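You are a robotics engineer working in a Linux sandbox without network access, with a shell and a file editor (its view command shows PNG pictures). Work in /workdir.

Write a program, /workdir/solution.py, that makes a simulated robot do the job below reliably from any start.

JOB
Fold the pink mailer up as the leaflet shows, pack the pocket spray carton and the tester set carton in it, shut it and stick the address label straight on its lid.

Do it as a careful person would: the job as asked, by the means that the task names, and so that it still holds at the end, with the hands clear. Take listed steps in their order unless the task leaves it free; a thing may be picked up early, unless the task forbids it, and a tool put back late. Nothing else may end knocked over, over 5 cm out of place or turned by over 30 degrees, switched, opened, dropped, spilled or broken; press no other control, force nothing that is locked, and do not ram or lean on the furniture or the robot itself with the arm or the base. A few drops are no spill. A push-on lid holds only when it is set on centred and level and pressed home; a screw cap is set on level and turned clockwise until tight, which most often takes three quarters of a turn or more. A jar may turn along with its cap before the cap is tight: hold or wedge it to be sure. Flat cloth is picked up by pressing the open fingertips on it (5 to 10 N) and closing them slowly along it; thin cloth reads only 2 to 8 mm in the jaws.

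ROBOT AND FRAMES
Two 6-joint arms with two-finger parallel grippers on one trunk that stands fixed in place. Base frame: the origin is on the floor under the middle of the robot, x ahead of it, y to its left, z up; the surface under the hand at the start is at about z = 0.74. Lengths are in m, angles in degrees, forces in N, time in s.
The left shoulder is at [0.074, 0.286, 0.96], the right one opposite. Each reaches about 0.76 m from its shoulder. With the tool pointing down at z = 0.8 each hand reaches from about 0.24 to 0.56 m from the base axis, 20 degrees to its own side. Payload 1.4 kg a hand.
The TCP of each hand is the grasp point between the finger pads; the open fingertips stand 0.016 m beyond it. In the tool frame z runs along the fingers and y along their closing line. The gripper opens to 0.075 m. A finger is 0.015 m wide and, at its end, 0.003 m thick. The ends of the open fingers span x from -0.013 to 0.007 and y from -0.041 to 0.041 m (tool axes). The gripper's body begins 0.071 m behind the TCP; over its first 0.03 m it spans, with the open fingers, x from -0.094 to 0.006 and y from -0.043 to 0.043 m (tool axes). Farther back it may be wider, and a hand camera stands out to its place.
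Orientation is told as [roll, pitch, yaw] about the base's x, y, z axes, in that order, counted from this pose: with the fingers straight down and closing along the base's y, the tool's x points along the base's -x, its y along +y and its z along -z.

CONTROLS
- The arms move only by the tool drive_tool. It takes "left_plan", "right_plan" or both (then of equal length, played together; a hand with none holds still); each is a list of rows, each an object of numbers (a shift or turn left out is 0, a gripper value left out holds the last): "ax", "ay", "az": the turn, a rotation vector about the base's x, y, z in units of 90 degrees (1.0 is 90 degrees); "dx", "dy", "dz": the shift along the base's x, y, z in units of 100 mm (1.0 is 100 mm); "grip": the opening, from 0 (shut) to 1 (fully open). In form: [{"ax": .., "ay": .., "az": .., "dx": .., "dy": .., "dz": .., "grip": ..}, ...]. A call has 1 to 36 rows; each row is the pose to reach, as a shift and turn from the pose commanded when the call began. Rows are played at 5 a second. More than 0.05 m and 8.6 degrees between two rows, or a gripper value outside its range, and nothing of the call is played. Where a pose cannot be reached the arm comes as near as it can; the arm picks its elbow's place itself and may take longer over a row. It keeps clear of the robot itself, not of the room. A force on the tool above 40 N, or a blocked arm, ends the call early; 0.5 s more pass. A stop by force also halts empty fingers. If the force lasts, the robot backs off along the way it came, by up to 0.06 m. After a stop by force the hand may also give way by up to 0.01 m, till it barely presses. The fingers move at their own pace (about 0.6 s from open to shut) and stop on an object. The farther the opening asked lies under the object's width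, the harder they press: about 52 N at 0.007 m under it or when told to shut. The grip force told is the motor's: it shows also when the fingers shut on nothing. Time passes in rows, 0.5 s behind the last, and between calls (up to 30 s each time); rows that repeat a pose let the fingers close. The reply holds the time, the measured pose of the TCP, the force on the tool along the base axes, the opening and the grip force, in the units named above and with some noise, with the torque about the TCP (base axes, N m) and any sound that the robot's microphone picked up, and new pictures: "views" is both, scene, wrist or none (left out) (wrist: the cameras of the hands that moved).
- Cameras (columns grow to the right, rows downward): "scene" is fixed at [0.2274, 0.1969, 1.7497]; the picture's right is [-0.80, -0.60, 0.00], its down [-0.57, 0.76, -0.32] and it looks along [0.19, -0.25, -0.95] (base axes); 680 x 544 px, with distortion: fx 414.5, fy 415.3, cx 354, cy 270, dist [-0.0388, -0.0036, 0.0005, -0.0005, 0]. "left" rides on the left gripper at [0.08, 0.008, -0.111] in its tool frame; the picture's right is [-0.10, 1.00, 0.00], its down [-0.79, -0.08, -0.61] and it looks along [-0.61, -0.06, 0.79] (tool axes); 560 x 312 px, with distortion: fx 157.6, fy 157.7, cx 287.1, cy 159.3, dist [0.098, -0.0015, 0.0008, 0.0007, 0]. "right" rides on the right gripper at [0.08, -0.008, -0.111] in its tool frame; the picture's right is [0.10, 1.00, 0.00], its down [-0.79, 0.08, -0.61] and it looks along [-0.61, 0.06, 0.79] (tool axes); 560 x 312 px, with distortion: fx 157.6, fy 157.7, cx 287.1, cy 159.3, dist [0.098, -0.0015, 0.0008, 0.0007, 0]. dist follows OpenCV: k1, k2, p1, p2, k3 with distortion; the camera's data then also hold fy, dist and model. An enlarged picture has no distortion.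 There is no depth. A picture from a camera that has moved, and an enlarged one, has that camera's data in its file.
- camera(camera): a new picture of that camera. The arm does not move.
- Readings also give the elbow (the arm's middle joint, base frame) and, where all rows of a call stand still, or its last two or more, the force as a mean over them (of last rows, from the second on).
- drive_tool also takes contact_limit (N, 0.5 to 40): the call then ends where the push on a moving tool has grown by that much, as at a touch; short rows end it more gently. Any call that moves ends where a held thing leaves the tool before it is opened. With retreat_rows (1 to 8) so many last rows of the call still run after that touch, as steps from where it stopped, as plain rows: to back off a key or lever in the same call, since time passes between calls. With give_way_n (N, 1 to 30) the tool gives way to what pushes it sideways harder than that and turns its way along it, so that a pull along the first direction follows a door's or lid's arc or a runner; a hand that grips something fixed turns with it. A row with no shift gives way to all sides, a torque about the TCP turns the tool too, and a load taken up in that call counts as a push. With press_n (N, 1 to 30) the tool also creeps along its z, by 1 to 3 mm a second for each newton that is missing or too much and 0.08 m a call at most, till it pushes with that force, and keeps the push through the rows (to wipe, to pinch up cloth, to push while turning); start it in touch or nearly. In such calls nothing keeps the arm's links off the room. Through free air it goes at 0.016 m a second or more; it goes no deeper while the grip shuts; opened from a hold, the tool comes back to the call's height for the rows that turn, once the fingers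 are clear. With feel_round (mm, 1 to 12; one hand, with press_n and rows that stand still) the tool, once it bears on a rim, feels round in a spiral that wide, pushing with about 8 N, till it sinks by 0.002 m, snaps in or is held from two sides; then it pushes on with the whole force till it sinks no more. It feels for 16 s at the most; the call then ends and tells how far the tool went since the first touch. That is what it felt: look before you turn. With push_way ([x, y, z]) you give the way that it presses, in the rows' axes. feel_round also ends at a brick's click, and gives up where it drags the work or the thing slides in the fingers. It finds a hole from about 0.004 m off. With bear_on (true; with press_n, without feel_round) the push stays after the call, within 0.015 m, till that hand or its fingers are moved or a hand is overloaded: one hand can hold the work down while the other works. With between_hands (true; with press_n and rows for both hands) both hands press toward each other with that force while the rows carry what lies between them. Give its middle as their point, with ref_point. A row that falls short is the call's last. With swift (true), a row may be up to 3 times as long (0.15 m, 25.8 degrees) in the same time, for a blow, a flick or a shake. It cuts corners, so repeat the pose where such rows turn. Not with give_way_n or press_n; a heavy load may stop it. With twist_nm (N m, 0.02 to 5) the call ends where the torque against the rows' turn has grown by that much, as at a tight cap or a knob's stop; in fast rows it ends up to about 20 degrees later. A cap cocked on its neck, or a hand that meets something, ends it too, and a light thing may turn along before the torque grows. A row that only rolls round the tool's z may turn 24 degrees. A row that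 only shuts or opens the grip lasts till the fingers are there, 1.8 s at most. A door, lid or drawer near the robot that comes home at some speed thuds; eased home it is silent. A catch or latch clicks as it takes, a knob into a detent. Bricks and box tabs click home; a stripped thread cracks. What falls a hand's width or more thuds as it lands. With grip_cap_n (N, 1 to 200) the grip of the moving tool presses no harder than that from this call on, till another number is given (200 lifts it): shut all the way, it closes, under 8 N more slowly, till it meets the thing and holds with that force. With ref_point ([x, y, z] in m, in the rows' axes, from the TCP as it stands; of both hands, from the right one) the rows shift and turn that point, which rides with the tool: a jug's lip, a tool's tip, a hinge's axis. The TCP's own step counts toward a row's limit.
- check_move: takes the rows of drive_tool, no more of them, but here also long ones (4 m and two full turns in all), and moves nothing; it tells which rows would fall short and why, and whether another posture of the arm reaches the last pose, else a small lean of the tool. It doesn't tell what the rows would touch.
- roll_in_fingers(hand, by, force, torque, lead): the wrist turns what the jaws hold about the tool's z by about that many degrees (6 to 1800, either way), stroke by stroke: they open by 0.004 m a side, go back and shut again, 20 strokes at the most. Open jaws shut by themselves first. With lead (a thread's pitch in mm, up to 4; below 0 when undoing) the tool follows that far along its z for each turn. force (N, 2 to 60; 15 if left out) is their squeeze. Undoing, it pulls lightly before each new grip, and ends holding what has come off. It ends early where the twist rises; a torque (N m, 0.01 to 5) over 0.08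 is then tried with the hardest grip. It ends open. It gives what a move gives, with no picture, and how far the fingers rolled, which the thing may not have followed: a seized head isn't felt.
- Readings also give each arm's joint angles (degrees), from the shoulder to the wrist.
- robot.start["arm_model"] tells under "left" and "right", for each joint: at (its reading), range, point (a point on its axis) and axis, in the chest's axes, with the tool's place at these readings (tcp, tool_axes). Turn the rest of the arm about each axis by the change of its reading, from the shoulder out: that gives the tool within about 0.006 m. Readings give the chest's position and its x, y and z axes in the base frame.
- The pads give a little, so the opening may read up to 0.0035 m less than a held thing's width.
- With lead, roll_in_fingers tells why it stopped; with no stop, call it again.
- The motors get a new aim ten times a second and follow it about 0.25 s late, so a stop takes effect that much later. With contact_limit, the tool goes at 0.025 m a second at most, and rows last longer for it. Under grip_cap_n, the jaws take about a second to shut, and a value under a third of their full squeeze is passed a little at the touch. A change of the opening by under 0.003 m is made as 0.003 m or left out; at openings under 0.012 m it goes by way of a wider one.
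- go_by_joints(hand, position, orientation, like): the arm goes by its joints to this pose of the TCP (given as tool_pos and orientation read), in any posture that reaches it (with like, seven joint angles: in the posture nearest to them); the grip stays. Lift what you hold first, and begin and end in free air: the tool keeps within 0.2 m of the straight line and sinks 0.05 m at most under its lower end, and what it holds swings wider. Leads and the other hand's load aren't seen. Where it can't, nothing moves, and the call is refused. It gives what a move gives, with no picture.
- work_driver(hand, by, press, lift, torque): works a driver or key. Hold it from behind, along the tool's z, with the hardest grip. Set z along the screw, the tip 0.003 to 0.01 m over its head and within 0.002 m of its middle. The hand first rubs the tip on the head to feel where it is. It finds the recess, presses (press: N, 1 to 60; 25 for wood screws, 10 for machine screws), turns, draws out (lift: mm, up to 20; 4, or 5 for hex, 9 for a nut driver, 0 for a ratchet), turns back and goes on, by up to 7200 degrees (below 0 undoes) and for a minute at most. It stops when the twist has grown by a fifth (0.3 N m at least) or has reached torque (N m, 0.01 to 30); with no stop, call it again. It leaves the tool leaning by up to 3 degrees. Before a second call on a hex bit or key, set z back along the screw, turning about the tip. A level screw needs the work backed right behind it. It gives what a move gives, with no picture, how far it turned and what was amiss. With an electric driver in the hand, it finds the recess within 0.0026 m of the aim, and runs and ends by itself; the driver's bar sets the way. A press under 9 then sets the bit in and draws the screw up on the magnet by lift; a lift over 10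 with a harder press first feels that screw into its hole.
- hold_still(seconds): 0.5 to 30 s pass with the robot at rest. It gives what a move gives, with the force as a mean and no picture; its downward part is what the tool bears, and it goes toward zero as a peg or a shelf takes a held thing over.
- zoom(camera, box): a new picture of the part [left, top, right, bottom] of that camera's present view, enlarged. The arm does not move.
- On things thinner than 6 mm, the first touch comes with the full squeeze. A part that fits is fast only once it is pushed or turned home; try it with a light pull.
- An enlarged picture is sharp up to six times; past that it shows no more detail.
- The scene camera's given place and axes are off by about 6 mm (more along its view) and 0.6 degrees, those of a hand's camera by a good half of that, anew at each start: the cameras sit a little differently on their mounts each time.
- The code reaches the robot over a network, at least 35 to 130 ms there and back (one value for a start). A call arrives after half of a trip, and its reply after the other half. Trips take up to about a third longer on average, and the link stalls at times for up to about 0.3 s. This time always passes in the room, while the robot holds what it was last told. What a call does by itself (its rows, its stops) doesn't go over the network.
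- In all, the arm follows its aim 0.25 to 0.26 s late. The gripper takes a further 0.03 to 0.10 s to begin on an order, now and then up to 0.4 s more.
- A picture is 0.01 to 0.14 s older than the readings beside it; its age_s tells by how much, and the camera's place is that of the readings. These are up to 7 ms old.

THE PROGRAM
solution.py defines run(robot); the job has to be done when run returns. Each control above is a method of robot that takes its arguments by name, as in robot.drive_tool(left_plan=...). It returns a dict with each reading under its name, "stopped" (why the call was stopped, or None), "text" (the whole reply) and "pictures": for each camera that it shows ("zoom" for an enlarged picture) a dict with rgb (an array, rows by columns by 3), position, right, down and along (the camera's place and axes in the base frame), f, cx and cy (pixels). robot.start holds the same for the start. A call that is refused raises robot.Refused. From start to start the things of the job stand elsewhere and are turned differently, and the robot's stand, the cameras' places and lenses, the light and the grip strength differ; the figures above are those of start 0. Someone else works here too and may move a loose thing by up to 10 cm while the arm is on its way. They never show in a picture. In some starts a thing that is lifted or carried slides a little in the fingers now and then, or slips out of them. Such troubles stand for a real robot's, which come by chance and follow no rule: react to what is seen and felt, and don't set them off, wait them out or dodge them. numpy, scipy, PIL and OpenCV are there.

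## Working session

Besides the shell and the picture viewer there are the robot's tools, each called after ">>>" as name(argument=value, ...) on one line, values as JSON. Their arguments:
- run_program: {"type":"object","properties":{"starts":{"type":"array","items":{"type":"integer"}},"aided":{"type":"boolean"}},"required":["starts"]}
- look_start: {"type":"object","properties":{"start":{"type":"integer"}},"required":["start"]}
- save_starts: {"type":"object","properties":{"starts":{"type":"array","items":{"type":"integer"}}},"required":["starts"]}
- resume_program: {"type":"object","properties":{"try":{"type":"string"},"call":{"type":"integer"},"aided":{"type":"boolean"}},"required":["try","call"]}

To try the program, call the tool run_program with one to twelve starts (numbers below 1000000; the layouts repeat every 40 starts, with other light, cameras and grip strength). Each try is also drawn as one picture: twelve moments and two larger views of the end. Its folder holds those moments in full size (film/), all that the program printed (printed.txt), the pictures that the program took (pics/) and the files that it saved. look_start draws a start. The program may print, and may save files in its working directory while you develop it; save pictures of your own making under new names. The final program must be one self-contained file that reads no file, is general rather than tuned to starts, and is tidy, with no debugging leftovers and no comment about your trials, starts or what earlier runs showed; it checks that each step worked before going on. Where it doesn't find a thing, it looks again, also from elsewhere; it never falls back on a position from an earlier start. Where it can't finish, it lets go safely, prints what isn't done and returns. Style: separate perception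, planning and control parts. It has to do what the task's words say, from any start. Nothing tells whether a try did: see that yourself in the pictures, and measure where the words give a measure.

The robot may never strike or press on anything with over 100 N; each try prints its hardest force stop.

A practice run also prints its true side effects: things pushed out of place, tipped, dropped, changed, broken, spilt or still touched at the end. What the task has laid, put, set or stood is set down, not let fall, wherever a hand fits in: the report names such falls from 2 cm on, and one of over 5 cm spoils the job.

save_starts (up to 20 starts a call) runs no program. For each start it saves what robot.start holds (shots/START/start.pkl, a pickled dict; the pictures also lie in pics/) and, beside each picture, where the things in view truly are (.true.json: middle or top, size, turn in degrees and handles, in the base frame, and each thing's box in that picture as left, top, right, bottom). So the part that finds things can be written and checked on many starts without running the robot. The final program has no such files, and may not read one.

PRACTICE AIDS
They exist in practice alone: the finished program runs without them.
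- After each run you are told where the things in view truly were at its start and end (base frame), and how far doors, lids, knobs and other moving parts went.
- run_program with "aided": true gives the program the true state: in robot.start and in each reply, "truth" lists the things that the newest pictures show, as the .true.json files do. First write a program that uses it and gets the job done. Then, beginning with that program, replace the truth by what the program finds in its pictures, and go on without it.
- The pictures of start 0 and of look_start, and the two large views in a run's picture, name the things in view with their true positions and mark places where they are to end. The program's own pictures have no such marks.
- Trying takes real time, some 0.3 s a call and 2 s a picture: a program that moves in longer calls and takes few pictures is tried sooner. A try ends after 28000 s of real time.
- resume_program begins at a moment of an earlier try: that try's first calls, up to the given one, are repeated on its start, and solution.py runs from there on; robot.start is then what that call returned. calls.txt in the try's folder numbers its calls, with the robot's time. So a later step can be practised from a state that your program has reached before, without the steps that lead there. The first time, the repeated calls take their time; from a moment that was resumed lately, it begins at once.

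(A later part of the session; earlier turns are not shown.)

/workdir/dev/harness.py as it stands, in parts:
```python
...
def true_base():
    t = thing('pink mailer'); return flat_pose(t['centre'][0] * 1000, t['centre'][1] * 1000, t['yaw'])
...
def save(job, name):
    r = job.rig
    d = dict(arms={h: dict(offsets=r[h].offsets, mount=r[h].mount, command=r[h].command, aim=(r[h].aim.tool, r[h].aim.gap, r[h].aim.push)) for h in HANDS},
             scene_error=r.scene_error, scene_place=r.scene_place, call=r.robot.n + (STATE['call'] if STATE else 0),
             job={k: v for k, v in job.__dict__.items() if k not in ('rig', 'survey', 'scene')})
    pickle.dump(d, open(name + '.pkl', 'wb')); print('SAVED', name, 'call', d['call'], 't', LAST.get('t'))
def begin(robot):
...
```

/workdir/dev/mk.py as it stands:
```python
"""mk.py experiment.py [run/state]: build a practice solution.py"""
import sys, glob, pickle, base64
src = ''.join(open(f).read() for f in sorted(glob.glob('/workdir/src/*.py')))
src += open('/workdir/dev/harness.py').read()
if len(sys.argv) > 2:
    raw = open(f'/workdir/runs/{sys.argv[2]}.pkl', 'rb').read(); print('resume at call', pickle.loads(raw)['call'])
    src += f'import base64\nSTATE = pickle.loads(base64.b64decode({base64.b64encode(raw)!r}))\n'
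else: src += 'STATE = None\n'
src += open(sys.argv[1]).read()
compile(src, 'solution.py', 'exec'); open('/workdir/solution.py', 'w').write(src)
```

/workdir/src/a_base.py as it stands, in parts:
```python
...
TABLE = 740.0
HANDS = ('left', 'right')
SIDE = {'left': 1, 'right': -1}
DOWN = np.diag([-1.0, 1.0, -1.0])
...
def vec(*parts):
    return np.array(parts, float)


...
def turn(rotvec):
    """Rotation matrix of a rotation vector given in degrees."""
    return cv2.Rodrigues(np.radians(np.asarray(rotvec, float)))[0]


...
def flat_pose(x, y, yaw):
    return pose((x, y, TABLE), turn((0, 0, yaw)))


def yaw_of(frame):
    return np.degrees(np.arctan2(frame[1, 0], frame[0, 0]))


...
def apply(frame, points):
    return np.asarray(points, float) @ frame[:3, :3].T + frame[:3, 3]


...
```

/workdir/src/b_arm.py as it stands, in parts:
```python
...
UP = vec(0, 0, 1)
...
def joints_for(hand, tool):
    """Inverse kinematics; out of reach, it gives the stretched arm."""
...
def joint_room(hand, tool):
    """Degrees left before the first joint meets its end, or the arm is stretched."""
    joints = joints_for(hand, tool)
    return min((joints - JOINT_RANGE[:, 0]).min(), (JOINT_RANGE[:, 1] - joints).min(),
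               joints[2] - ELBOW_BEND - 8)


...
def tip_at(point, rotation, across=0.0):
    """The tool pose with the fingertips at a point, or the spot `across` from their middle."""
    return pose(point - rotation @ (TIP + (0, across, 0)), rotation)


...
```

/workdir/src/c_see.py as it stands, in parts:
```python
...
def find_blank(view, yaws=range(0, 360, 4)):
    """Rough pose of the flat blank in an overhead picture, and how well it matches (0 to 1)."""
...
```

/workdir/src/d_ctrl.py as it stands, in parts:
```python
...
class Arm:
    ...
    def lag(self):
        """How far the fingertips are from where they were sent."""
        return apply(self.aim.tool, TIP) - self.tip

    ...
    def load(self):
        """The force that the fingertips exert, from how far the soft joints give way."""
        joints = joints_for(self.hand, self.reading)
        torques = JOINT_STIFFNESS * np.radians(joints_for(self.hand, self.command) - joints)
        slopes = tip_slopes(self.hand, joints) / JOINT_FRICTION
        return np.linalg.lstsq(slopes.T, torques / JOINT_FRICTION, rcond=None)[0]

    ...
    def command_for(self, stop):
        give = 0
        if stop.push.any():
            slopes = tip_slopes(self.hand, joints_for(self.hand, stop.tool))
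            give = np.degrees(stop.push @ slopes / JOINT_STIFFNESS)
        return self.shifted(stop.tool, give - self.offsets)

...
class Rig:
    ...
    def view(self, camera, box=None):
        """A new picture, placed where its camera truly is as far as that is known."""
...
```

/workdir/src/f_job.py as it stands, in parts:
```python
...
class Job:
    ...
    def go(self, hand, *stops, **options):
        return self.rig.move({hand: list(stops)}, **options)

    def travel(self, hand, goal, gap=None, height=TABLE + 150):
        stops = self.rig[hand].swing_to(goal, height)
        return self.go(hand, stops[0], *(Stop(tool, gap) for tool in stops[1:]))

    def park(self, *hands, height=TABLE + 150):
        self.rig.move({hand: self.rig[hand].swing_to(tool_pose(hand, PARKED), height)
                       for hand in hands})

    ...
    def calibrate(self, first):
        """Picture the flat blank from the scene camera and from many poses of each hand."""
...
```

```bash
cd /workdir && cat src/c_see.py; cat dev/x2.py; cat runs/028_start7/printed.txt | head -60
```

```text
# ============================================================== perception


class View:
    """A picture, the place of its camera and the colour measures that tell things apart."""

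    def __init__(self, picture):
        self.rgb = np.asarray(picture['rgb'])
        axes = np.stack([picture['right'], picture['down'], picture['along']], 1)
        self.told = pose(vec(*picture['position']) * 1000, Rotation.from_matrix(axes).as_matrix())
        self.frame = self.told
        self.focal = vec(picture['f'], picture.get('fy', picture['f']))
        self.centre = vec(picture['cx'], picture['cy'])
        self.distortion = picture.get('dist')
        self.hand = self.reading = self.gap = None
        soft = cv2.GaussianBlur(self.rgb.astype(np.float32), (0, 0), 0.7)
        red, green, blue = np.moveaxis(soft + 5, 2, 0)
        self.light = np.log((red + green + blue) / 3)
        self.flush = red - green
        self.redness, self.blueness = np.log(red / green), np.log(blue / green)

    def project(self, points, frame=None):
        local = apply(inverse(self.frame if frame is None else frame), points)
        x, y = np.moveaxis(local[..., :2] / np.maximum(local[..., 2:], 5), -1, 0)
        if self.distortion is not None:
            k1, k2, p1, p2 = self.distortion[:4]
            r2 = np.minimum(x * x + y * y, 6)
            scale = 1 + k1 * r2 + k2 * r2 * r2
            x, y = (x * scale + 2 * p1 * x * y + p2 * (r2 + 2 * x * x),
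                    y * scale + p1 * (r2 + 2 * y * y) + 2 * p2 * x * y)
        return np.stack([x, y], -1) * self.focal + self.centre

    def contains(self, pixels, border=0):
        size = vec(*self.light.shape[::-1]) - 1
        return ((pixels >= border) & (pixels <= size - border)).all(-1)

    def box_round(self, points, border=6):
        pixels = self.project(points)
        size = vec(*self.light.shape[::-1])
        return [*np.clip(pixels.min(0) - border, 0, size - 20),
                *np.clip(pixels.max(0) + border, 20, size)]


def sample(image, pixels):
    pixels = np.asarray(pixels, np.float32)
    grid = pixels.reshape(-1, 1, 2) if pixels.ndim < 3 else pixels
    values = cv2.remap(image, grid, None, cv2.INTER_LINEAR, borderMode=cv2.BORDER_REPLICATE)
    return values.reshape(pixels.shape[:-1] + image.shape[2:])


def is_pink(redness, blueness):
    return (redness > 0.18) & (blueness > -0.3) & (blueness < 0.1 + 0.6 * redness)


def is_green(redness):
    return redness < -0.15


def nudge(values, centre=vec(0, 0, 0)):
    """A small rigid motion: three shifts, then three turns about a centre."""
    return pose(values[:3]) @ about(centre, values[3:6])


def camera_place(view, tool, mount):
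    on_hand = inverse(view.reading) @ view.told
    return tool @ nudge(mount, on_hand[:3, 3]) @ on_hand


def solve(misfit, start, spread, prior=None, scale=np.inf, rounds=3):
    """Robust least squares with a Gaussian prior. Gives the values and their information."""
    values = np.array(start, float)
    prior = np.zeros(len(values)) if prior is None else prior
    weights = np.asarray(spread, float) ** -2
    for _ in range(rounds):
        errors = misfit(values)
        slopes = np.stack([(misfit(values + step) - errors) / 0.02
                           for step in np.eye(len(values)) * 0.02], 1)
        trusted = slopes.T / (1 + (errors / scale) ** 2)
        information = trusted @ slopes + np.diag(weights)
        values -= np.linalg.solve(information, trusted @ errors + weights * (values - prior))
    return values, information


def blank_outline():
    """Points on the flat blank's rim and their outward normals."""
    mask = np.zeros((1700, 1900), np.uint8)

    def cell(points):
        return np.round((points[:, :2] + (235, 135)) * 4).astype(np.int32)

    for panel in PANELS.values():
        cv2.fillPoly(mask, [cell(panel.outline)], 1)
    points, normals = [], []
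    for panel in PANELS.values():
        spots, ways = along_edges(panel.outline, 4)
        for out in (np.cross(ways, UP), np.cross(UP, ways)):
            free = np.all([mask[tuple(cell(spots + out * d).T[::-1])] == 0 for d in (1.5, 4, 7)], 0)
            points.append(spots[free])
            normals.append(out[free])
    return np.vstack(points), np.vstack(normals)


RIM, RIM_NORMALS = blank_outline()


def image_normals(view, frame, points, ways, outward):
    """Pixels of edge points and the unit normals of their edges in the picture."""
    pixels = view.project(points, frame)
    normals = (view.project(points + ways, frame) - pixels)[:, ::-1] * (1, -1)
    normals /= np.linalg.norm(normals, axis=1, keepdims=True) + 1e-9
    flip = ((view.project(points + outward, frame) - pixels) * normals).sum(1) < 0
    return pixels, np.where(flip[:, None], -normals, normals)


def strongest_step(steps, allowed, offsets):
    """Place and size of the best step along each search line, near ones preferred."""
    score = steps * allowed * (1 - 0.3 * abs(offsets) / offsets[-1])
    line = np.arange(len(steps))
    best = np.clip(score.argmax(1), 1, len(offsets) - 2)
    before, at, after = (steps[line, best + k] for k in (-1, 0, 1))
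    fine = np.clip(0.5 * (before - after) / np.minimum(before - 2 * at + after, -1e-6), -1, 1)
    return offsets[best] + fine * (offsets[1] - offsets[0]), score[line, best]


def match_rim(view, frame, base, reach):
    """Where the flat blank's rim really lies in a picture: points, pixels, normals."""
    points, outward = apply(base, RIM), RIM_NORMALS @ base[:3, :3].T
    facing = ((frame[:3, 3] - points) * outward).sum(1) > 0
    points = points + np.where(facing, -CARD / 2, CARD / 2)[:, None] * UP
    pixels, normals = image_normals(view, frame, points, np.cross(outward, UP), outward)
    seen = view.contains(pixels, 4) & (apply(inverse(frame), points)[:, 2] > 30)
    if not seen.any():
        return points[seen], pixels[seen], normals[seen]
    points, pixels, normals = points[seen], pixels[seen], normals[seen]
    offsets = np.arange(-reach - 3, reach + 3.1, 0.5)
    lines = pixels[:, None] + normals[:, None] * offsets[:, None]
    flush, redness, blueness = (sample(image, lines)
                                for image in (view.flush, view.redness, view.blueness))
    allowed = is_pink(redness, blueness)[:, :-12] & is_green(redness)[:, 12:]
    shift, size = strongest_step(flush[:, 4:-8] - flush[:, 8:-4], allowed, offsets[6:-6])
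    found = size > 8
    return points[found], (pixels + normals * shift[:, None])[found], normals[found]


def fit_rim(view, model, spread, reaches):
    """Fit the values of `model`, which gives a camera frame and the blank's pose for them."""
    values = np.zeros(len(spread))
    for reach in reaches:
        frame, base = model(values)
        points, pixels, normals = match_rim(view, frame, base, reach)
        if len(points) < 40:
            return None
        points = apply(inverse(base), points)

        def misfit(trial):
            frame, base = model(trial)
            return ((view.project(apply(base, points), frame) - pixels) * normals).sum(1)

        values, information = solve(misfit, values, spread, scale=reach / 4)
    return values, information, int((abs(misfit(values)) < 1.2).sum())


def camera_from_blank(view, base, doubt=1.0):
    """The camera's frame in the blank's axes, with its information, or None."""
    centre = base[:3, 3]
    fit = fit_rim(view, lambda values: (nudge(values, centre) @ view.frame, base),
                  vec(12, 12, 12, 4, 4, 4), [max(3, r * doubt) for r in (25, 20, 14, 10, 6, 4, 3, 3)])
    if fit is None or fit[2] < 80:
        return None
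    return nudge(fit[0], centre) @ view.frame, fit[1]


def refit_blank(view, base):
    """The flat blank's pose from a picture whose camera is known, and how many points agree."""
    def moved(values):
        return base @ flat_shift(values)

    fit = fit_rim(view, lambda values: (view.frame, moved(values)), vec(30, 30, 10),
                  (30, 20, 12, 6, 4, 3))
    return (base, 0) if fit is None else (moved(fit[0]), fit[2])


def flat_shift(values):
    return pose((values[0], values[1], 0), turn((0, 0, values[2])))


class TableMap:
    """A picture laid out on a level plane, x down the rows and y along the columns."""

    def __init__(self, view, height=TABLE, cell=3.0, low=(60, -750), high=(950, 650)):
        self.cell, self.low, self.height = cell, vec(*low), height
        self.x, self.y = np.meshgrid(*(np.arange(a, b, cell) for a, b in zip(low, high)),
                                     indexing='ij')
        pixels = view.project(np.stack([self.x, self.y, np.full(self.x.shape, height)], -1))
        self.seen = view.contains(pixels, 1)
        self.light, self.redness, self.blueness = (
            sample(image, pixels) for image in (view.light, view.redness, view.blueness))

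    def cells(self, points):
        return np.round((np.asarray(points)[..., :2] - self.low) / self.cell).astype(np.int32)

    def at(self, image, points):
        rows, columns = np.moveaxis(self.cells(points), -1, 0)
        return image[np.clip(rows, 0, image.shape[0] - 1), np.clip(columns, 0, image.shape[1] - 1)]

    def draw(self, polygons):
        mask = np.zeros(self.x.shape, np.uint8)
        for polygon in polygons:
            cv2.fillPoly(mask, [np.ascontiguousarray(self.cells(polygon)[:, ::-1])], 1)
        return mask > 0


def find_blank(view, yaws=range(0, 360, 4)):
    """Rough pose of the flat blank in an overhead picture, and how well it matches (0 to 1)."""
    chart = TableMap(view, cell=4.0)
    votes = (is_pink(chart.redness, chart.blueness) * 1.0 - is_green(chart.redness)) * chart.seen
    votes = cv2.copyMakeBorder(votes.astype(np.float32), 70, 70, 70, 70, cv2.BORDER_CONSTANT)
    best = (-np.inf, None)
    for yaw in yaws:
        shape = np.zeros((141, 141), np.uint8)
        for panel in PANELS.values():
            corners = (panel.outline @ turn((0, 0, yaw)).T)[:, 1::-1] / chart.cell + 70
            cv2.fillPoly(shape, [np.round(corners).astype(np.int32)], 1)
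        halo = cv2.dilate(shape, np.ones((7, 7), np.uint8)) - shape
        scores = cv2.matchTemplate(votes, shape - 0.5 * halo.astype(np.float32), cv2.TM_CCORR)
        score = scores.max() / (shape.sum() + 0.5 * halo.sum())
        if score > best[0]:
            cell = np.unravel_index(scores.argmax(), scores.shape)
            best = (score, flat_pose(chart.x[cell], chart.y[cell], yaw))
    return best[1], best[0]


def fingertip_pixels(view):
    """The outermost pixel of each open finger in a hand camera's enlarged picture."""
    on_hand = inverse(view.reading) @ view.told
    found = []
    for s in (1, -1):
        corner = vec(3.5, s * (view.gap / 2 + 1.5), 14.5)
        guess, root = view.project([corner, corner + (0, s * 1.5, -15)], on_hand)
        dark = ((view.redness < 0.15) & (view.redness > -0.12) & (view.light < np.log(110)))
        dark = cv2.morphologyEx(dark.astype(np.uint8), cv2.MORPH_OPEN, np.ones((3, 3), np.uint8))
        labels = cv2.connectedComponents(dark)[1]
        rows, columns = np.nonzero(labels)
        near = np.hypot(columns - guess[0], rows - guess[1]) < 70
        if near.sum() < 200:
            continue
        finger = np.bincount(labels[rows[near], columns[near]]).argmax()
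        pixels = np.stack([columns, rows], 1)[near & (labels[rows, columns] == finger)]
        way = unit(guess - root)
        ahead = pixels @ way
        end = pixels[ahead > ahead.max() - 4].mean(0)
        end = end + way * (ahead.max() - end @ way)
        if np.linalg.norm(end - guess) < 45:
            found.append((corner, end))
    return found


class Survey:
    """Finds the errors of the joints and cameras from pictures of the flat blank."""

    SCENE, BLANK = vec(7, 7, 10, 0.7, 0.7, 0.7), vec(80, 80, 8)
    ARM = vec(1.2, 1.5, 1.5, 2, 2, 2, 3, 3, 3, 0.4, 0.4, 0.4)
    PLAY = vec(1.3, 1.6, 1.0, 0.22, 0.22, 0.25)

    def __init__(self, rig):
        self.rig = rig
        self.values = np.zeros(30)
        self.placings, self.sightings, self.fingertips = [], [], []

    @property
    def blank(self):
        return self.placings[-1] @ flat_shift(self.values[-3:])

    def blank_lies_at(self, base):
        self.placings.append(base)
        self.values = np.append(self.values, (0, 0, 0))

    def add_picture(self, view, base, doubt):
        """Use a picture that shows the blank near `base`; False if the rim wasn't found."""
        fit = camera_from_blank(view, base, doubt)
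        if fit is None:
            return False
        frame, information = fit
        covariance = np.linalg.inv(information)
        if view.hand:
            lever = np.eye(6)
            lever[:3, 3:] = np.cross(np.eye(3), view.reading[:3, 3] - base[:3, 3]) * np.pi / 180
            covariance += lever @ np.diag(self.PLAY ** 2) @ lever.T
        whiten = np.linalg.cholesky(np.linalg.inv(covariance)).T
        self.sightings.append((view, len(self.placings) - 1, inverse(base) @ frame, whiten))
        return True

    def add_fingertips(self, view):
        self.fingertips += [(view, corner, pixel) for corner, pixel in fingertip_pixels(view)]

    @staticmethod
    def of_arm(values, hand):
        first = 6 + 12 * HANDS.index(hand)
        return values[first:first + 6], values[first + 6:first + 12]

    def misfit(self, values):
        errors = []
        for view, placing, seen, whiten in self.sightings:
            base = self.placings[placing] @ flat_shift(values[30 + 3 * placing:])
            if view.hand:
                offsets, mount = self.of_arm(values, view.hand)
                frame = camera_place(view, self.rig[view.hand].shifted(view.reading, offsets), mount)
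            else:
                frame = nudge(values, view.told[:3, 3]) @ view.told
            off, centre = base @ seen @ inverse(frame), base[:3, 3]
            errors.append(whiten @ np.append(apply(off, centre) - centre, turn_of(off[:3, :3])))
        for view, corner, pixel in self.fingertips:
            on_hand = camera_place(view, np.eye(4), self.of_arm(values, view.hand)[1])
            errors.append((view.project(corner, on_hand) - pixel) / 2)
        return np.concatenate(errors)

    def settle(self):
        spread = np.concatenate([self.SCENE, self.ARM, self.ARM] + [self.BLANK] * len(self.placings))
        self.values = solve(self.misfit, self.values, spread, scale=4, rounds=2)[0]
        for hand in HANDS:
            self.rig[hand].recalibrate(*self.of_arm(self.values, hand))
        self.rig.scene_error = nudge(self.values, self.rig.scene_place)
def run(robot):
    job = begin(robot); rig = job.rig
    def now(): rig.view('scene'); return true_base()
    def two(tag, pts, N, ang, way, speed=50):
        B = now(); c = apply(B, (0, 41, 0)); P = sorted((apply(B, (*p, CARD + 1)) for p in pts), key=lambda p: -p[1]); P = dict(zip(HANDS, P))
        R = {h: turn((-SIDE[h] * 20, 0, 0)) @ DOWN for h in HANDS}
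        rig.move({h: [Stop(t, 0) for t in rig[h].swing_to(tip_at(P[h] + UP * 15, R[h]), TABLE + 50)] for h in HANDS})
        rig.move({h: [tip_at(P[h], R[h]), Stop(push=UP * -N)] for h in HANDS}, speed=14)
        ways = {}
        for h in HANDS:
            Q = [apply(pose(vec(*way, 0) * t) @ about(c, (0, 0, ang * t)), P[h]) for t in np.linspace(0, 1, 11)]
            ways[h] = [Stop(tip_at(q, R[h]), push=UP * -N + 0.5 * N * unit(q - p)) for p, q in zip(Q, Q[1:])]; ways[h].append(Stop(push=UP * -N))
        rig.move(ways, speed=speed); b1 = now()
        note(tag, ang, way, 'card', (apply(b1, (0, 41, 0)) - c)[:2], wrap(yaw_of(b1) - yaw_of(B)), [rig[h].lag for h in HANDS], [apply(inverse(b1), rig[h].tip) for h in HANDS])
        rig.move({h: [rig[h].tool, pose(UP * 25) @ rig[h].tool] for h in HANDS}, speed=60)
    two('side', [(116, 0), (-116, 0)], 12, 45, (0, 0))
    two('diag', [(100, 140), (-60, -80)], 12, 35, (10, -20))
    two('fb', [(0, 160), (0, -80)], 12, 40, (0, 0))
    two('fb', [(0, 160), (0, -80)], 20, -40, (0, 0))
    two('fb', [(0, 160), (0, -80)], 7, 30, (0, 0))
    two('fb', [(0, 160), (0, -80)], 12, 0, (40, 0))
    job.park('left')
    def push(tag, p, n, L):
        h = 'right'; a = rig[h]; B = now(); c = apply(B, (0, 41, 0)); P = apply(B, (*p, 0)); n = B[:3, :3] @ vec(*n, 0); N = 4
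        R = max((pointing(-UP, s * np.cross(n, UP)) for s in (1, -1)), key=lambda R: joint_room(h, tip_at(P, R)))
        job.travel(h, tip_at(P - n * 14 + UP * 15, R), 0, TABLE + 50); job.go(h, tip_at(P - n * 14, R), Stop(push=UP * -N), speed=14)
        job.go(h, Stop(tip_at(P + n * L, R), push=UP * -N + n * 3), speed=40); b1 = now()
        note(tag, 'card', B[:3, :3].T @ (apply(b1, (0, 41, 0)) - c), wrap(yaw_of(b1) - yaw_of(B)), 'lag', a.lag, a.load, apply(inverse(b1), a.tip), apply(inverse(B), a.tip))
        job.go(h, a.tool, pose(UP * 25 - n * 5) @ a.tool, speed=60)
    push('ear', (131.3, -75), (-1, 0), 50)
    push('front', (60, -110), (0, 1), 40)
    push('ear', (-131.3, -75), (1, 0), 40)
side 45 (0, 0) card [ 4. -5.] 40.0 [array([ 3.6, -6.6,  4.2]), array([-5.8,  6. ,  3.9])] [array([-125.4,  -13.2,   -1.6]), array([120.7,  11.6,  -1.3])]
!!TEXT ["right hand out of reach, approached as far as the arm can: row 8 (row 8: the arm can't take that pose from this posture; short by 0.037 m and 0.0 degrees)"]
!!TEXT ["right hand out of reach, approached as far as the arm can: row 5 (row 5: the arm can't take that pose from this posture; short by 0.004 m and 0.0 degrees)"]
!!TEXT ["right hand out of reach, approached as far as the arm can: row 1 (row 1: the arm can't take that pose from this posture; short by 0.009 m and 0.0 degrees)"]
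diag 35 (10, -20) card [0. 0.] 0.0 [array([ 18.2, -80. ,  -9.9]), array([0., 0., 0.])] [array([-38.9, -79.7,  12.5]), array([100.4, 123.4,  31. ])]
!!TEXT ["right hand out of reach, approached as far as the arm can: row 4 (row 4: the arm can't take that pose from this posture; short by 0.008 m and 0.0 degrees)"]
fb 40 (0, 0) card [-1.6  5. ] 27.0 [array([  8.8, -29. ,   6.2]), array([0.4, 4.9, 2.8])] [array([-48.4, 169.6,  -3.6]), array([ 34.8, -83.3,  -0.2])]
fb -40 (0, 0) card [ 2.5 -8.2] -35.0 [array([-19.4, -14.2,   8.4]), array([8.5, 7.9, 3.5])] [array([ -7.7, 181.1,  -5.8]), array([-13.4, -90.2,  -0.9])]
fb 30 (0, 0) card [-1.6  3.3] 19.0 [array([  6.4, -24.7,   5.1]), array([2.5, 5. , 2.1])] [array([-43.1, 165.7,  -2.5]), array([ 29.5, -83.2,   0.5])]
fb 0 (40, 0) card [46.4 -0.6] -1.0 [array([-14.8, -22.9,   6.1]), array([-8.9,  6.3,  2.8])] [array([-16.9, 180.1,  -3.5]), array([  8.2, -81.1,  -0.2])]
ear card [-40.  14.   0.] -10.0 lag [ 8.1 -8.9  1.4] [-0.2  1.3 -3.4] [130.6 -69.6  -1.4] [ 69.4 -76.6  -1.4]
front card [-14.9  45.6   0. ] 6.0 lag [-7.8 -6.9  0.2] [ 1.   0.6 -2.5] [  56.3 -112.3   -0.2] [ 57.1 -60.   -0.2]
!!TEXT ["right hand out of reach, approached as far as the arm can: row 16 (row 16: the arm can't take that pose from this posture; short by 0.036 m and 3.0 degrees)"]
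!!TEXT ["right hand out of reach, approached as far as the arm can: row 3 (row 3: the arm can't take that pose from this posture; short by 0.004 m and 0.0 degrees)"]
!!TEXT ["right hand out of reach, approached as far as the arm can: row 4 (row 4: the arm can't take that pose from this posture; short by 0.011 m and 1.0 degrees)"]
ear card [0. 0. 0.] 0.0 lag [0. 0. 0.] [0. 0. 0.] [-109.6  -91.6   22.9] [-109.6  -91.6   22.9]
!!TEXT ["right hand out of reach, approached as far as the arm can: row 3 (row 3: the arm can't take that pose from this posture; short by 0.007 m and 0.0 degrees)"]
```

View /workdir/start0/pics/000_scene.png

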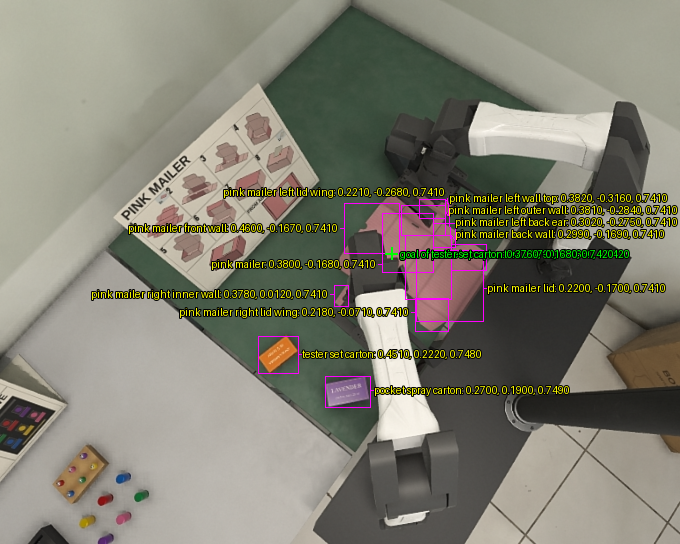

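```bash
cd /workdir && ls runs/028_start7 && sed -n 20,40p runs/028_start7/calls.txt | cut -c1-260; cat > /tmp/t.py <<'E'
import glob
exec(''.join(open(f).read() for f in sorted(glob.glob('/workdir/src/*.py'))))
np.set_printoptions(precision=1, suppress=True, linewidth=220)
for yaw,x,y,p in [(-70,378,22,(100,140)),(-70,378,22,(0,-80)),(-60,380,22,(-131,-75))]:
    B=flat_pose(x,y,yaw); P=apply(B,(*p,2)); R=turn((20,0,0))@DOWN
    print(P, joints_for('right',tip_at(P,R)), joints_for('right',tip_at(P+UP*50,R)))
E
python3 /tmp/t.py
```

```text
calls.txt
film
film.png
pics
printed.txt
solution.py
20 39.3 s camera
21 39.5 s camera
22 42.2 s camera
23 47.7 s drive_tool
24 50.3 s drive_tool
25 53.7 s drive_tool
26 53.8 s camera
27 55.9 s drive_tool
28 55.9 s camera
29 58.3 s drive_tool
30 60.0 s drive_tool
31 61.1 s drive_tool
32 61.1 s camera
33 63.0 s drive_tool
34 63.0 s camera
35 66.5 s drive_tool
36 69.1 s drive_tool
37 72.5 s drive_tool
38 72.6 s camera
39 74.6 s drive_tool
40 74.7 s camera
[543.8 -24.1 742. ] [ 22.   87.2  13.8  71.3 108.5  23.3] [ 22.   82.   13.8  76.5 108.5  23.3]
[302.8  -5.4 742. ] [ 38.9  37.6 113.   16.5 105.4  40.7] [ 38.9  30.2 110.9  26.  105.4  40.7]
[249.5  97.9 742. ] [ 55.1  43.2 102.5  17.7 101.3  56.7] [ 55.1  36.6 100.4  26.4 101.3  56.7]
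```

```bash
cd /workdir && cat > dev/env.py <<'E'
import glob
exec(''.join(open(f).read() for f in sorted(glob.glob('/workdir/src/*.py'))))
np.set_printoptions(precision=1, suppress=True, linewidth=220)
E
cat > /tmp/t.py <<'E'
exec(open('/workdir/dev/env.py').read())
ys=range(-200,301,50)
print('left hand; y:',list(ys))
for name,R in [('down',DOWN),('fwd20',turn((0,-20,0))@DOWN),('fwd35',turn((0,-35,0))@DOWN),('in20',turn((-20,0,0))@DOWN),('in50',turn((-50,0,0))@DOWN),('in70',turn((-70,0,0))@DOWN),('in20fwd20',turn((-20,0,0))@turn((0,-20,0))@DOWN),('yaw+90',turn((0,0,90))@DOWN),('yaw-90',turn((0,0,-90))@DOWN),('out20',turn((20,0,0))@DOWN)]:
    out=[]
    for y in ys:
        ok=[x for x in range(200,800,5) if joint_room('left',tip_at(vec(x,y,TABLE),R))>5]
        out.append(f'{ok[0]}-{ok[-1]}' if ok else '-')
    print(f'{name:10}',*out)
E
python3 /tmp/t.py
```

```text
left hand; y: [-200, -150, -100, -50, 0, 50, 100, 150, 200, 250, 300]
down       - 200-295 200-365 200-415 200-450 200-480 200-505 200-525 200-535 200-540 200-545
fwd20      200-285 200-385 200-455 200-505 200-540 200-570 200-595 200-615 200-625 220-630 230-635
fwd35      200-360 200-460 200-525 200-575 200-610 200-640 200-660 200-680 255-690 290-700 300-700
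in20       200-350 200-405 200-445 200-475 200-500 200-520 200-535 200-540 200-545 200-545 200-540
in50       200-460 200-490 200-515 200-535 200-545 200-550 200-550 200-545 200-535 200-520 200-500
in70       200-490 200-520 210-540 230-555 230-560 210-560 200-550 200-530 200-505 200-455 200-385
in20fwd20  200-440 200-495 200-535 200-565 200-590 200-610 200-625 215-635 235-635 230-635 200-630
yaw+90     - - - - - 545-550 430-565 310-580 200-585 200-590 200-585
yaw-90     - 200-250 200-350 200-415 200-460 200-500 200-530 200-550 200-570 200-580 200-585
out20      - - - 200-300 200-370 200-420 200-460 200-490 200-510 200-525 200-540
```

```bash
cd /workdir && ls shots/0 shots/0/pics; cat dev/rect.py; python3 - <<'E'
import json,glob
for s in range(20):
    T={}
    for f in glob.glob(f'shots/{s}/pics/*.true.json'):
        d=json.load(open(f)); d=d['things'] if isinstance(d,dict) else d
        for t in d:
            if 'now' not in t: T[t['name']]=t
    o=[]
    for n,t in sorted(T.items()):
        c=t.get('centre') or t.get('top')
        if c is None or n.startswith('goal'): continue
        o.append(f"{n.split()[0][:4]}({c[0]*1000:.0f},{c[1]*1000:.0f},{t.get('yaw',0):.0f})")
    print(s,*o)
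E
```

```text
shots/0:
pics
start.pkl

shots/0/pics:
000_left.json
000_left.png
000_left.true.json
000_right.json
000_right.png
000_right.true.json
000_scene.json
000_scene.png
000_scene.true.json
import json,numpy as np,cv2
from scipy.optimize import least_squares
cam=json.load(open('runs/002_start8/pics/009_zoom.json')); im=cv2.imread('runs/002_start8/pics/009_zoom.png')
print(cam)
def proj(P):
    d=P-np.array(cam['position']); z=d@cam['along']
    return np.stack([cam['cx']+cam['f']*(d@cam['right'])/z,cam['cy']+cam.get('fy',cam['f'])*(d@cam['down'])/z],-1)
a=np.radians(-104);R=np.array([[np.cos(a),-np.sin(a),0],[np.sin(a),np.cos(a),0],[0,0,1]])
s=3
u,v=np.meshgrid(np.arange(-230*s,230*s)/s,np.arange(290*s,-130*s,-1)/s)
P=np.stack([u,v,0*u],-1)/1000@R.T+[0.373,-0.042,0.7415]
p=proj(P).astype(np.float32)
o=cv2.remap(im,p[...,0],p[...,1],cv2.INTER_CUBIC)
cv2.imwrite('/tmp/rect.png',o)
lab=cv2.cvtColor(o,cv2.COLOR_BGR2LAB).astype(float)
m=((lab[...,1]>136)&(lab[...,2]<150)).astype(np.uint8)
cs,h=cv2.findContours(m,cv2.RETR_CCOMP,cv2.CHAIN_APPROX_NONE)
for c in sorted(cs,key=lambda c:-len(c))[:3]:
    q=cv2.approxPolyDP(c,2.0,True)[:,0]
    print([(round(x/s-230,1),round(290-y/s,1)) for x,y in q.tolist()])
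0 addr(459,-388,-117) pink(380,-168,91) pink(376,-168,91) pock(270,190,-132) test(451,222,76)
1 addr(490,-405,-56) labe(526,-381,-56) pink(490,-77,-66) pink(493,-76,-66) pock(435,255,137) test(613,194,-76)
2 addr(382,-293,-103) labe(424,-303,-103) pink(455,-29,-131) pink(458,-31,-131) pock(349,158,20) test(463,245,-15)
3 addr(431,-392,-121) labe(468,-414,-121) pink(496,-137,-1) pink(496,-133,-1) pock(385,206,97) test(631,233,-146)
4 addr(230,-312,-67) pink(289,6,-83) pink(293,6,-83) pock(242,289,-132) test(520,275,1)
5 addr(356,-237,-92) pink(341,105,132) pink(338,103,132) pock(327,306,28) test(528,297,-125)
6 addr(449,-347,-73) pink(340,3,-76) pink(344,4,-76) pock(274,252,51) test(448,224,4)
7 addr(433,-366,-95) pink(374,27,-110) pink(378,25,-110) pock(369,295,-34) test(517,297,-145)
8 addr(395,-377,-66) pink(373,-42,-104) pink(377,-43,-104) pock(312,270,-3) test(465,223,-25)
9 addr(275,-260,-78) labe(317,-251,-78) pink(474,-18,76) pink(470,-17,76) pock(376,257,57) test(226,242,61)
10 addr(433,-325,-90) labe(476,-325,-90) pink(519,53,161) pink(518,49,161) pock(397,320,-111) test(558,330,-47)
11 addr(333,-275,-90) labe(376,-275,-90) pink(407,-54,8) pink(406,-50,8) pock(256,326,38) test(409,368,-105)
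12 addr(527,-339,-74) pink(447,26,-68) pink(451,27,-68) pock(400,293,7) test(500,311,-100)
13 addr(468,-279,-56) pink(424,-44,36) pink(422,-41,36) pock(455,360,97) test(633,167,99)
14 addr(448,-277,-82) pink(334,58,-158) pink(336,55,-158) pock(261,303,-180) test(401,308,153)
15 addr(320,-312,-104) pink(356,13,-105) pink(360,12,-105) pock(317,301,79) test(447,301,22)
16 addr(454,-326,-105) pink(407,-42,-108) pink(411,-43,-108) pock(441,219,39) test(560,308,-55)
17 addr(412,-329,-128) pink(330,-9,-153) pink(332,-13,-153) pock(281,172,77) test(472,195,159)
18 addr(298,-241,-87) labe(341,-239,-87) pink(431,48,-116) pink(434,47,-116) pock(380,272,-138) test(620,220,113)
19 addr(380,-255,-87) labe(423,-253,-87) pink(458,41,-121) pink(461,39,-121) pock(377,347,168) test(584,355,-75)
```

```bash
cd /workdir && cat > dev/x3.py <<'E'
LOG = []
def run(robot):
    job = begin(robot); rig = job.rig
    old = rig.move
    def move(ways, **kw):
        before = {h: joints_for(h, rig[h].reading) for h in ways}
        rows = {h: rig[h].rows(w, 180, 38) for h, w in ways.items()}
        trace = {h: np.array([before[h]] + [joints_for(h, rig[h].command_for(r)) for r in rows[h]]) for h in ways}
        ok = old(ways, **kw)
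        for h in ways: LOG.append((h, trace[h], joints_for(h, rig[h].command) - joints_for(h, rig[h].reading), rig[h].lag))
        return ok
    rig.move = move
    job.find_blank(); job.calibrate(True); job.calibrate(False)
    rig.view('scene'); print(job.base[:3,3], yaw_of(job.base), true_base()[:3,3], yaw_of(true_base()))
    save(job, 'cal')
    rng = np.random.default_rng(0)
    for h in HANDS:
        for k in range(14):
            R = turn((-SIDE[h] * rng.uniform(0, 45), 0, 0)) @ turn((0, -rng.uniform(0, 25), 0)) @ DOWN
            P = vec(rng.uniform(340, 460), SIDE[h] * rng.uniform(0, 120), TABLE + rng.uniform(40, 120))
            job.travel(h, tip_at(P, R), 0, TABLE + 40)
            job.go(h, tip_at(P + rng.normal(0, 12, 3), R), speed=40)
        job.park(h)
    pickle.dump(LOG, open('log.pkl', 'wb'))
E
python3 dev/mk.py dev/x3.py
```

```text
(no output)
```

>>> run_program(starts=[11,3], aided=true)

```text
start 11: the program ran to its end; ended at 186 s after 99 calls; force stops 0; side effects: none; picture: runs/029_start11/film.png
truly, at the start (base frame, m): pink mailer middle [0.407, -0.054, 0.741], turned 8.0 degrees; pocket spray carton middle [0.256, 0.326, 0.749], turned 38.0 degrees; pink mailer inside top [0.406, -0.05, 0.742], turned 8.0 degrees; tester set carton middle [0.409, 0.368, 0.748], turned -105.0 degrees; address label middle [0.333, -0.275, 0.815], turned -90.0 degrees; pink mailer left front ear middle [0.313, -0.148, 0.741], turned to -0.0 degrees (shut 90.0, open 0.0); pink mailer left outer wall middle [0.292, -0.071, 0.741], turned to -0.0 degrees (shut 90.0, open 0.0); pink mailer left wall top middle [0.26, -0.076, 0.741], turned to -0.0 degrees (shut 90.0, open 0.0); label feeder middle [0.376, -0.275,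 0.777], turned -90.0 degrees; pink mailer left inner wall middle [0.229, -0.08, 0.741], turned to -0.0 degrees (shut 90.0, open 0.0); pink mailer front wall middle [0.419, -0.133, 0.741], turned to -0.0 degrees (shut 90.0, open 0.0); pink mailer left back ear middle [0.29, 0.009, 0.741], turned to 0.0 degrees (shut 90.0, open 0.0); pink mailer left lid wing middle [0.286, 0.09, 0.741], turned to 0.0 degrees (shut 90.0, open 0.0); pink mailer tuck flap middle [0.373, 0.179, 0.741], turned to -0.0 degrees (shut 90.0, open 0.0); pink mailer lid middle [0.384, 0.104, 0.741], turned to -0.0 degrees (shut 90.0, open 0.0); pink mailer back wall middle [0.395, 0.026, 0.741], turned to -0.0 degrees (shut 90.0, open 0.0)
truly, at the end (base frame, m): pink mailer middle [0.407, -0.054, 0.741], turned 8.0 degrees; pocket spray carton middle [0.256, 0.326, 0.749], turned 38.0 degrees; pink mailer inside top [0.406, -0.05, 0.742], turned 8.0 degrees; tester set carton middle [0.409, 0.368, 0.748], turned -105.0 degrees; address label middle [0.333, -0.275, 0.815], turned -90.0 degrees; label feeder middle [0.376, -0.275, 0.777], turned -90.0 degrees; pink mailer left front ear middle [0.313, -0.148, 0.741], turned to -0.0 degrees (shut 90.0, open 0.0); pink mailer tuck flap middle [0.373, 0.179, 0.741], turned to -0.0 degrees (shut 90.0, open 0.0); pink mailer front wall middle [0.419, -0.133, 0.741], turned to -0.0 degrees (shut 90.0, open 0.0)
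truly, parts that move: pink mailer left front ear turns from 90 (shut) to 0 (open) degrees: -0 at the start, -0 to -0 on the way, -0 at the end; pink mailer left outer wall turns from 90 (shut) to 0 (open) degrees: -0 at the start, -0 to -0 on the way, -0 at the end; pink mailer left wall top turns from 90 (shut) to 0 (open) degrees: -0 at the start, -0 to -0 on the way, -0 at the end; pink mailer left inner wall turns from 90 (shut) to 0 (open) degrees: -0 at the start, -0 to -0 on the way, -0 at the end; pink mailer front wall turns from 90 (shut) to 0 (open) degrees: -0 at the start, -0 to -0 on the way, -0 at the end; pink mailer left back ear turns from 90 (shut) to 0 (open) degrees: 0 at the start, 0 to 0 on the way, 0 at the end; pink mailer left lid wing turns from 90 (shut) to 0 (open) degrees: 0 at the start, 0 to 0 on the way, 0 at the end; pink mailer tuck flap turns from 90 (shut) to 0 (open) degrees: -0 at the start, -0 to -0 on the way, -0 at the end
!!TEXT ["left hand out of reach, approached as far as the arm can: row 23 (row 23: the arm can't take that pose from this posture; short by 0.01 m and 3.0 degrees)"]
look left 0 True
look left 1 True
look left 2 True
look right 0 True
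look right 1 True
look right 2 True
survey [ -2.3  -5.4   3.8   0.3   0.4  -1.5   1.   -0.7   2.2  -2.2   1.    4.2  -3.2  -1.    6.2  -0.6  -0.2  -0.3  -1.7   1.2  -0.3   3.4  -1.3   1.5   0.4  -1.4  -6.2  -0.1  -0.   -0.1 -15.2  -3.7  -1.5] 1.3 6.12
look left 0 True
look left 1 True
look left 2 True
look left 3 True
look right 0 True
look right 1 True
look right 2 True
look right 3 True
survey [ -1.4  -6.1   3.9   0.3   0.4  -2.    1.3  -0.2   0.7  -1.5   1.    4.2  -3.1  -1.1   7.6  -0.5  -0.2  -0.1  -2.1   0.7   0.4   3.2  -1.2   1.6   0.4  -0.9  -5.2  -0.    0.1  -0.1 -16.4  -5.7  -2.   -1.2  -2.   -0.5] 3.1 21.24
[400.9 -66.1 740. ] 6.643508885955697 [407. -54. 740.] 8.0
SAVED cal call 41 t 83.1

start 3: the program ran to its end; ended at 180 s after 99 calls; force stops 0; side effects: none; picture: runs/029_start3/film.png
truly, at the start (base frame, m): pink mailer middle [0.496, -0.137, 0.741], turned -1.0 degrees; pocket spray carton middle [0.385, 0.206, 0.749], turned 97.0 degrees; pink mailer inside top [0.496, -0.133, 0.742], turned -1.0 degrees; tester set carton middle [0.631, 0.233, 0.748], turned -146.0 degrees; address label middle [0.431, -0.392, 0.815], turned -121.0 degrees; pink mailer left inner wall middle [0.316, -0.134, 0.741], turned to -0.0 degrees (shut 90.0, open 0.0); pink mailer left lid wing middle [0.4, 0.025, 0.741], turned to 0.0 degrees (shut 90.0, open 0.0); pink mailer left wall top middle [0.347, -0.135, 0.741], turned to -0.0 degrees (shut 90.0, open 0.0); pink mailer left outer wall middle [0.379, -0.135, 0.741], turned to -0.0 degrees (shut 90.0, open 0.0); pink mailer left back ear middle [0.39, -0.057, 0.741], turned to 0.0 degrees (shut 90.0, open 0.0); pink mailer left front ear middle [0.388, -0.214, 0.741], turned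 to -0.0 degrees (shut 90.0, open 0.0); pink mailer lid middle [0.498, 0.022, 0.741], turned to -0.0 degrees (shut 90.0, open 0.0); pink mailer tuck flap middle [0.499, 0.098, 0.741], turned to -0.0 degrees (shut 90.0, open 0.0); pink mailer front wall middle [0.494, -0.217, 0.741], turned to 0.0 degrees (shut 90.0, open 0.0); pink mailer back wall middle [0.497, -0.057, 0.741], turned to -0.0 degrees (shut 90.0, open 0.0); label feeder middle [0.468, -0.414, 0.777], turned -121.0 degrees
truly, at the end (base frame, m): pink mailer middle [0.496, -0.137, 0.741], turned -1.0 degrees; pocket spray carton middle [0.385, 0.206, 0.749], turned 97.0 degrees; pink mailer inside top [0.496, -0.133, 0.742], turned -1.0 degrees; tester set carton middle [0.631, 0.233, 0.748], turned -146.0 degrees; address label middle [0.431, -0.392, 0.815], turned -121.0 degrees; label feeder middle [0.468, -0.414, 0.777], turned -121.0 degrees; pink mailer left front ear middle [0.388, -0.214, 0.741], turned to -0.0 degrees (shut 90.0, open 0.0); pink mailer front wall middle [0.494, -0.217, 0.741], turned to 0.0 degrees (shut 90.0, open 0.0); pink mailer left inner wall middle [0.316, -0.134, 0.741], turned to -0.0 degrees (shut 90.0, open 0.0); pink mailer left wall top middle [0.347, -0.135, 0.741], turned to -0.0 degrees (shut 90.0, open 0.0); pink mailer left outer wall middle [0.379, -0.135, 0.741], turned to -0.0 degrees (shut 90.0, open 0.0)
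truly, parts that move: pink mailer left inner wall turns from 90 (shut) to 0 (open) degrees: -0 at the start, -0 to -0 on the way, -0 at the end; pink mailer left lid wing turns from 90 (shut) to 0 (open) degrees: 0 at the start, 0 to 0 on the way, 0 at the end; pink mailer left wall top turns from 90 (shut) to 0 (open) degrees: -0 at the start, -0 to -0 on the way, -0 at the end; pink mailer left outer wall turns from 90 (shut) to 0 (open) degrees: -0 at the start, -0 to -0 on the way, -0 at the end; pink mailer left back ear turns from 90 (shut) to 0 (open) degrees: 0 at the start, 0 to 0 on the way, 0 at the end; pink mailer left front ear turns from 90 (shut) to 0 (open) degrees: -0 at the start, -0 to -0 on the way, -0 at the end; pink mailer lid turns from 90 (shut) to 0 (open) degrees: -0 at the start, -0 to -0 on the way, -0 at the end; pink mailer tuck flap turns from 90 (shut) to 0 (open) degrees: -0 at the start, -0 to -0 on the way, -0 at the end
!!TEXT ["left hand out of reach, approached as far as the arm can: row 24 (row 24: the arm can't take that pose from this posture; short by 0.012 m and 8.0 degrees)"]
look left 0 False
!!TEXT ["left hand out of reach, approached as far as the arm can: row 8 (row 8: the arm can't take that pose from this posture; short by 0.005 m and 5.0 degrees)"]
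look left 1 False
!!TEXT ["left hand out of reach, approached as far as the arm can: row 18 (row 18: the arm can't take that pose from this posture; short by 0.004 m and 0.0 degrees)"]
look left 2 False
look right 0 True
look right 1 True
look right 2 True
survey [ -6.3  -5.1 -15.5  -0.4   0.5   0.3   0.    0.    0.    0.    0.    0.    0.    0.    0.    0.    0.    0.    0.7  -0.    0.6   0.5  -2.9   0.3  -1.6  -1.5  -2.3   0.2  -0.2  -0.  -19.2 -22.5   0.7] 0.39 0.94
look left 0 False
look left 1 False
!!TEXT ["left hand out of reach, approached as far as the arm can: row 8 (row 8: the arm can't take that pose from this posture; short by 0.029 m and 0.0 degrees)"]
look left 2 False
!!TEXT ["left hand out of reach, approached as far as the arm can: row 10 (row 10: the arm can't take that pose from this posture; short by 0.021 m and 2.0 degrees)"]
look left 3 False
look right 0 True
look right 1 True
look right 2 True
look right 3 True
survey [ -5.1  -4.3 -16.3  -0.3   0.7   0.1   0.    0.    0.    0.    0.    0.    0.    0.    0.    0.    0.    0.    1.   -0.1   0.7   0.6  -2.9   0.7  -1.7  -1.7  -2.6   0.1  -0.1   0.  -21.5 -20.8   0.4  -2.4   1.8  -0.3] 0.42 1.01
[ 489.9 -138.1  740. ] -0.30678298789706154 [ 496. -137.  740.] -1.0
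SAVED cal call 41 t 81.0
```

```bash
cd /workdir && cat > /tmp/t.py <<'E'
exec(open('/workdir/dev/env.py').read())
import pickle
for run in ('029_start11','029_start3'):
  L=pickle.load(open(f'runs/{run}/log.pkl','rb'))
  for h in HANDS:
    S=[];D=[];lag=[]
    for hh,tr,d,lg in L:
        if hh!=h or not d.any(): continue
        # play operator with band 0.5 deg
        x=tr[0].copy()
        band=np.array([.3,.4,.3,1,.8,.5])
        x=tr[0]
        for q in tr[1:]: x=np.clip(x,q-band,q+band)
        S.append((tr[-1]-x)/band); D.append(d); lag.append(lg)
    S=np.array(S);D=np.array(D);lag=np.array(lag)
    print(run,h,len(S),'lag mean',lag.mean(0),'sd',lag.std(0),'max',abs(lag).max(0))
    o=[]
    for j in range(6):
        A=np.stack([np.ones(len(S)),S[:,j]],1); c=np.linalg.lstsq(A,D[:,j],rcond=None)[0]
        o.append(f'b{c[0]:.2f} f{c[1]:.2f} r{(D[:,j]-A@c).std():.2f}')
    print('   ',' | '.join(o))
E
python3 /tmp/t.py; ls runs/029_start11/pics | head -50 | tr '\n' ' '; cat runs/029_start11/pics/*left.json | head -c 700
```

```text
029_start11 left 38 lag mean [ 1.8 -2.2  4. ] sd [1.8 1.2 2.2] max [11.   6.  11.9]
    b0.15 f0.08 r0.16 | b-0.30 f0.22 r0.25 | b-0.48 f0.08 r0.45 | b0.22 f0.12 r0.36 | b0.03 f0.26 r0.21 | b-0.04 f0.15 r0.22
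029_start11 right 39 lag mean [0.  0.  0.1] sd [1.4 1.4 1.7] max [5.  4.2 4.2]
    b-0.07 f0.14 r0.23 | b-0.01 f0.30 r0.21 | b0.07 f0.19 r0.43 | b-0.09 f0.17 r0.36 | b0.11 f0.25 r0.18 | b-0.06 f0.18 r0.23
029_start3 left 34 lag mean [-3.1  0.5 -0.5] sd [1.2 1.  1.3] max [5.3 1.9 2.7]
    b-0.01 f0.16 r0.20 | b-0.22 f0.22 r0.20 | b0.40 f0.11 r0.27 | b0.10 f0.17 r0.29 | b0.22 f0.22 r0.14 | b-0.19 f0.24 r0.25
029_start3 right 39 lag mean [0.3 0.2 0.8] sd [1.  0.9 2. ] max [2.2 2.2 4.5]
    b-0.04 f0.09 r0.12 | b0.06 f0.35 r0.22 | b-0.23 f0.34 r0.48 | b0.18 f0.27 r0.35 | b0.05 f0.17 r0.14 | b-0.06 f0.19 r0.15
000_left.json 000_left.png 000_right.json 000_right.png 000_scene.json 000_scene.png 002_scene.json 002_scene.png 003_zoom.json 003_zoom.png 006_left.json 006_left.png 008_left.json 008_left.png 009_zoom.json 009_zoom.png 012_left.json 012_left.png 016_right.json 016_right.png 019_right.json 019_right.png 020_zoom.json 020_zoom.png 023_right.json 023_right.png 026_zoom.json 026_zoom.png 029_left.json 029_left.png 031_left.json 031_left.png 032_zoom.json 032_zoom.png 035_left.json 035_left.png 037_left.json 037_left.png 041_right.json 041_right.png 044_right.json 044_right.png 045_zoom.json 045_zoom.png 047_right.json 047_right.png 050_right.json 050_right.png 053_scene.json 053_scene.png {"position": [0.2159, 0.1634, 1.1369], "right": [0.0969, 0.9953, -0.0011], "down": [0.7905, -0.0763, 0.6076], "along": [0.6047, -0.0598, -0.7942], "f": 157.6, "cx": 287.1, "cy": 159.3, "fy": 157.7, "dist": [0.098, -0.0015, 0.0008, 0.0007, 0], "model": "radial", "age_s": 0.036}{"position": [0.3585, -0.0104, 1.0178], "right": [0.1146, 0.9837, -0.139], "down": [0.6365, 0.0347, 0.7705], "along": [0.7628, -0.1768, -0.622], "f": 157.6, "cx": 287.1, "cy": 159.3, "fy": 157.7, "dist": [0.098, -0.0015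, 0.0008, 0.0007, 0], "model": "radial", "age_s": 0.032}{"position": [0.3245, -0.0218, 0.9332], "right": [-0.3411, 0.9383, 0.0574], "down": [0.7693, 0.2435, 0.5908], "along": [0.5404, 0.2456, -0.8048], "f
```

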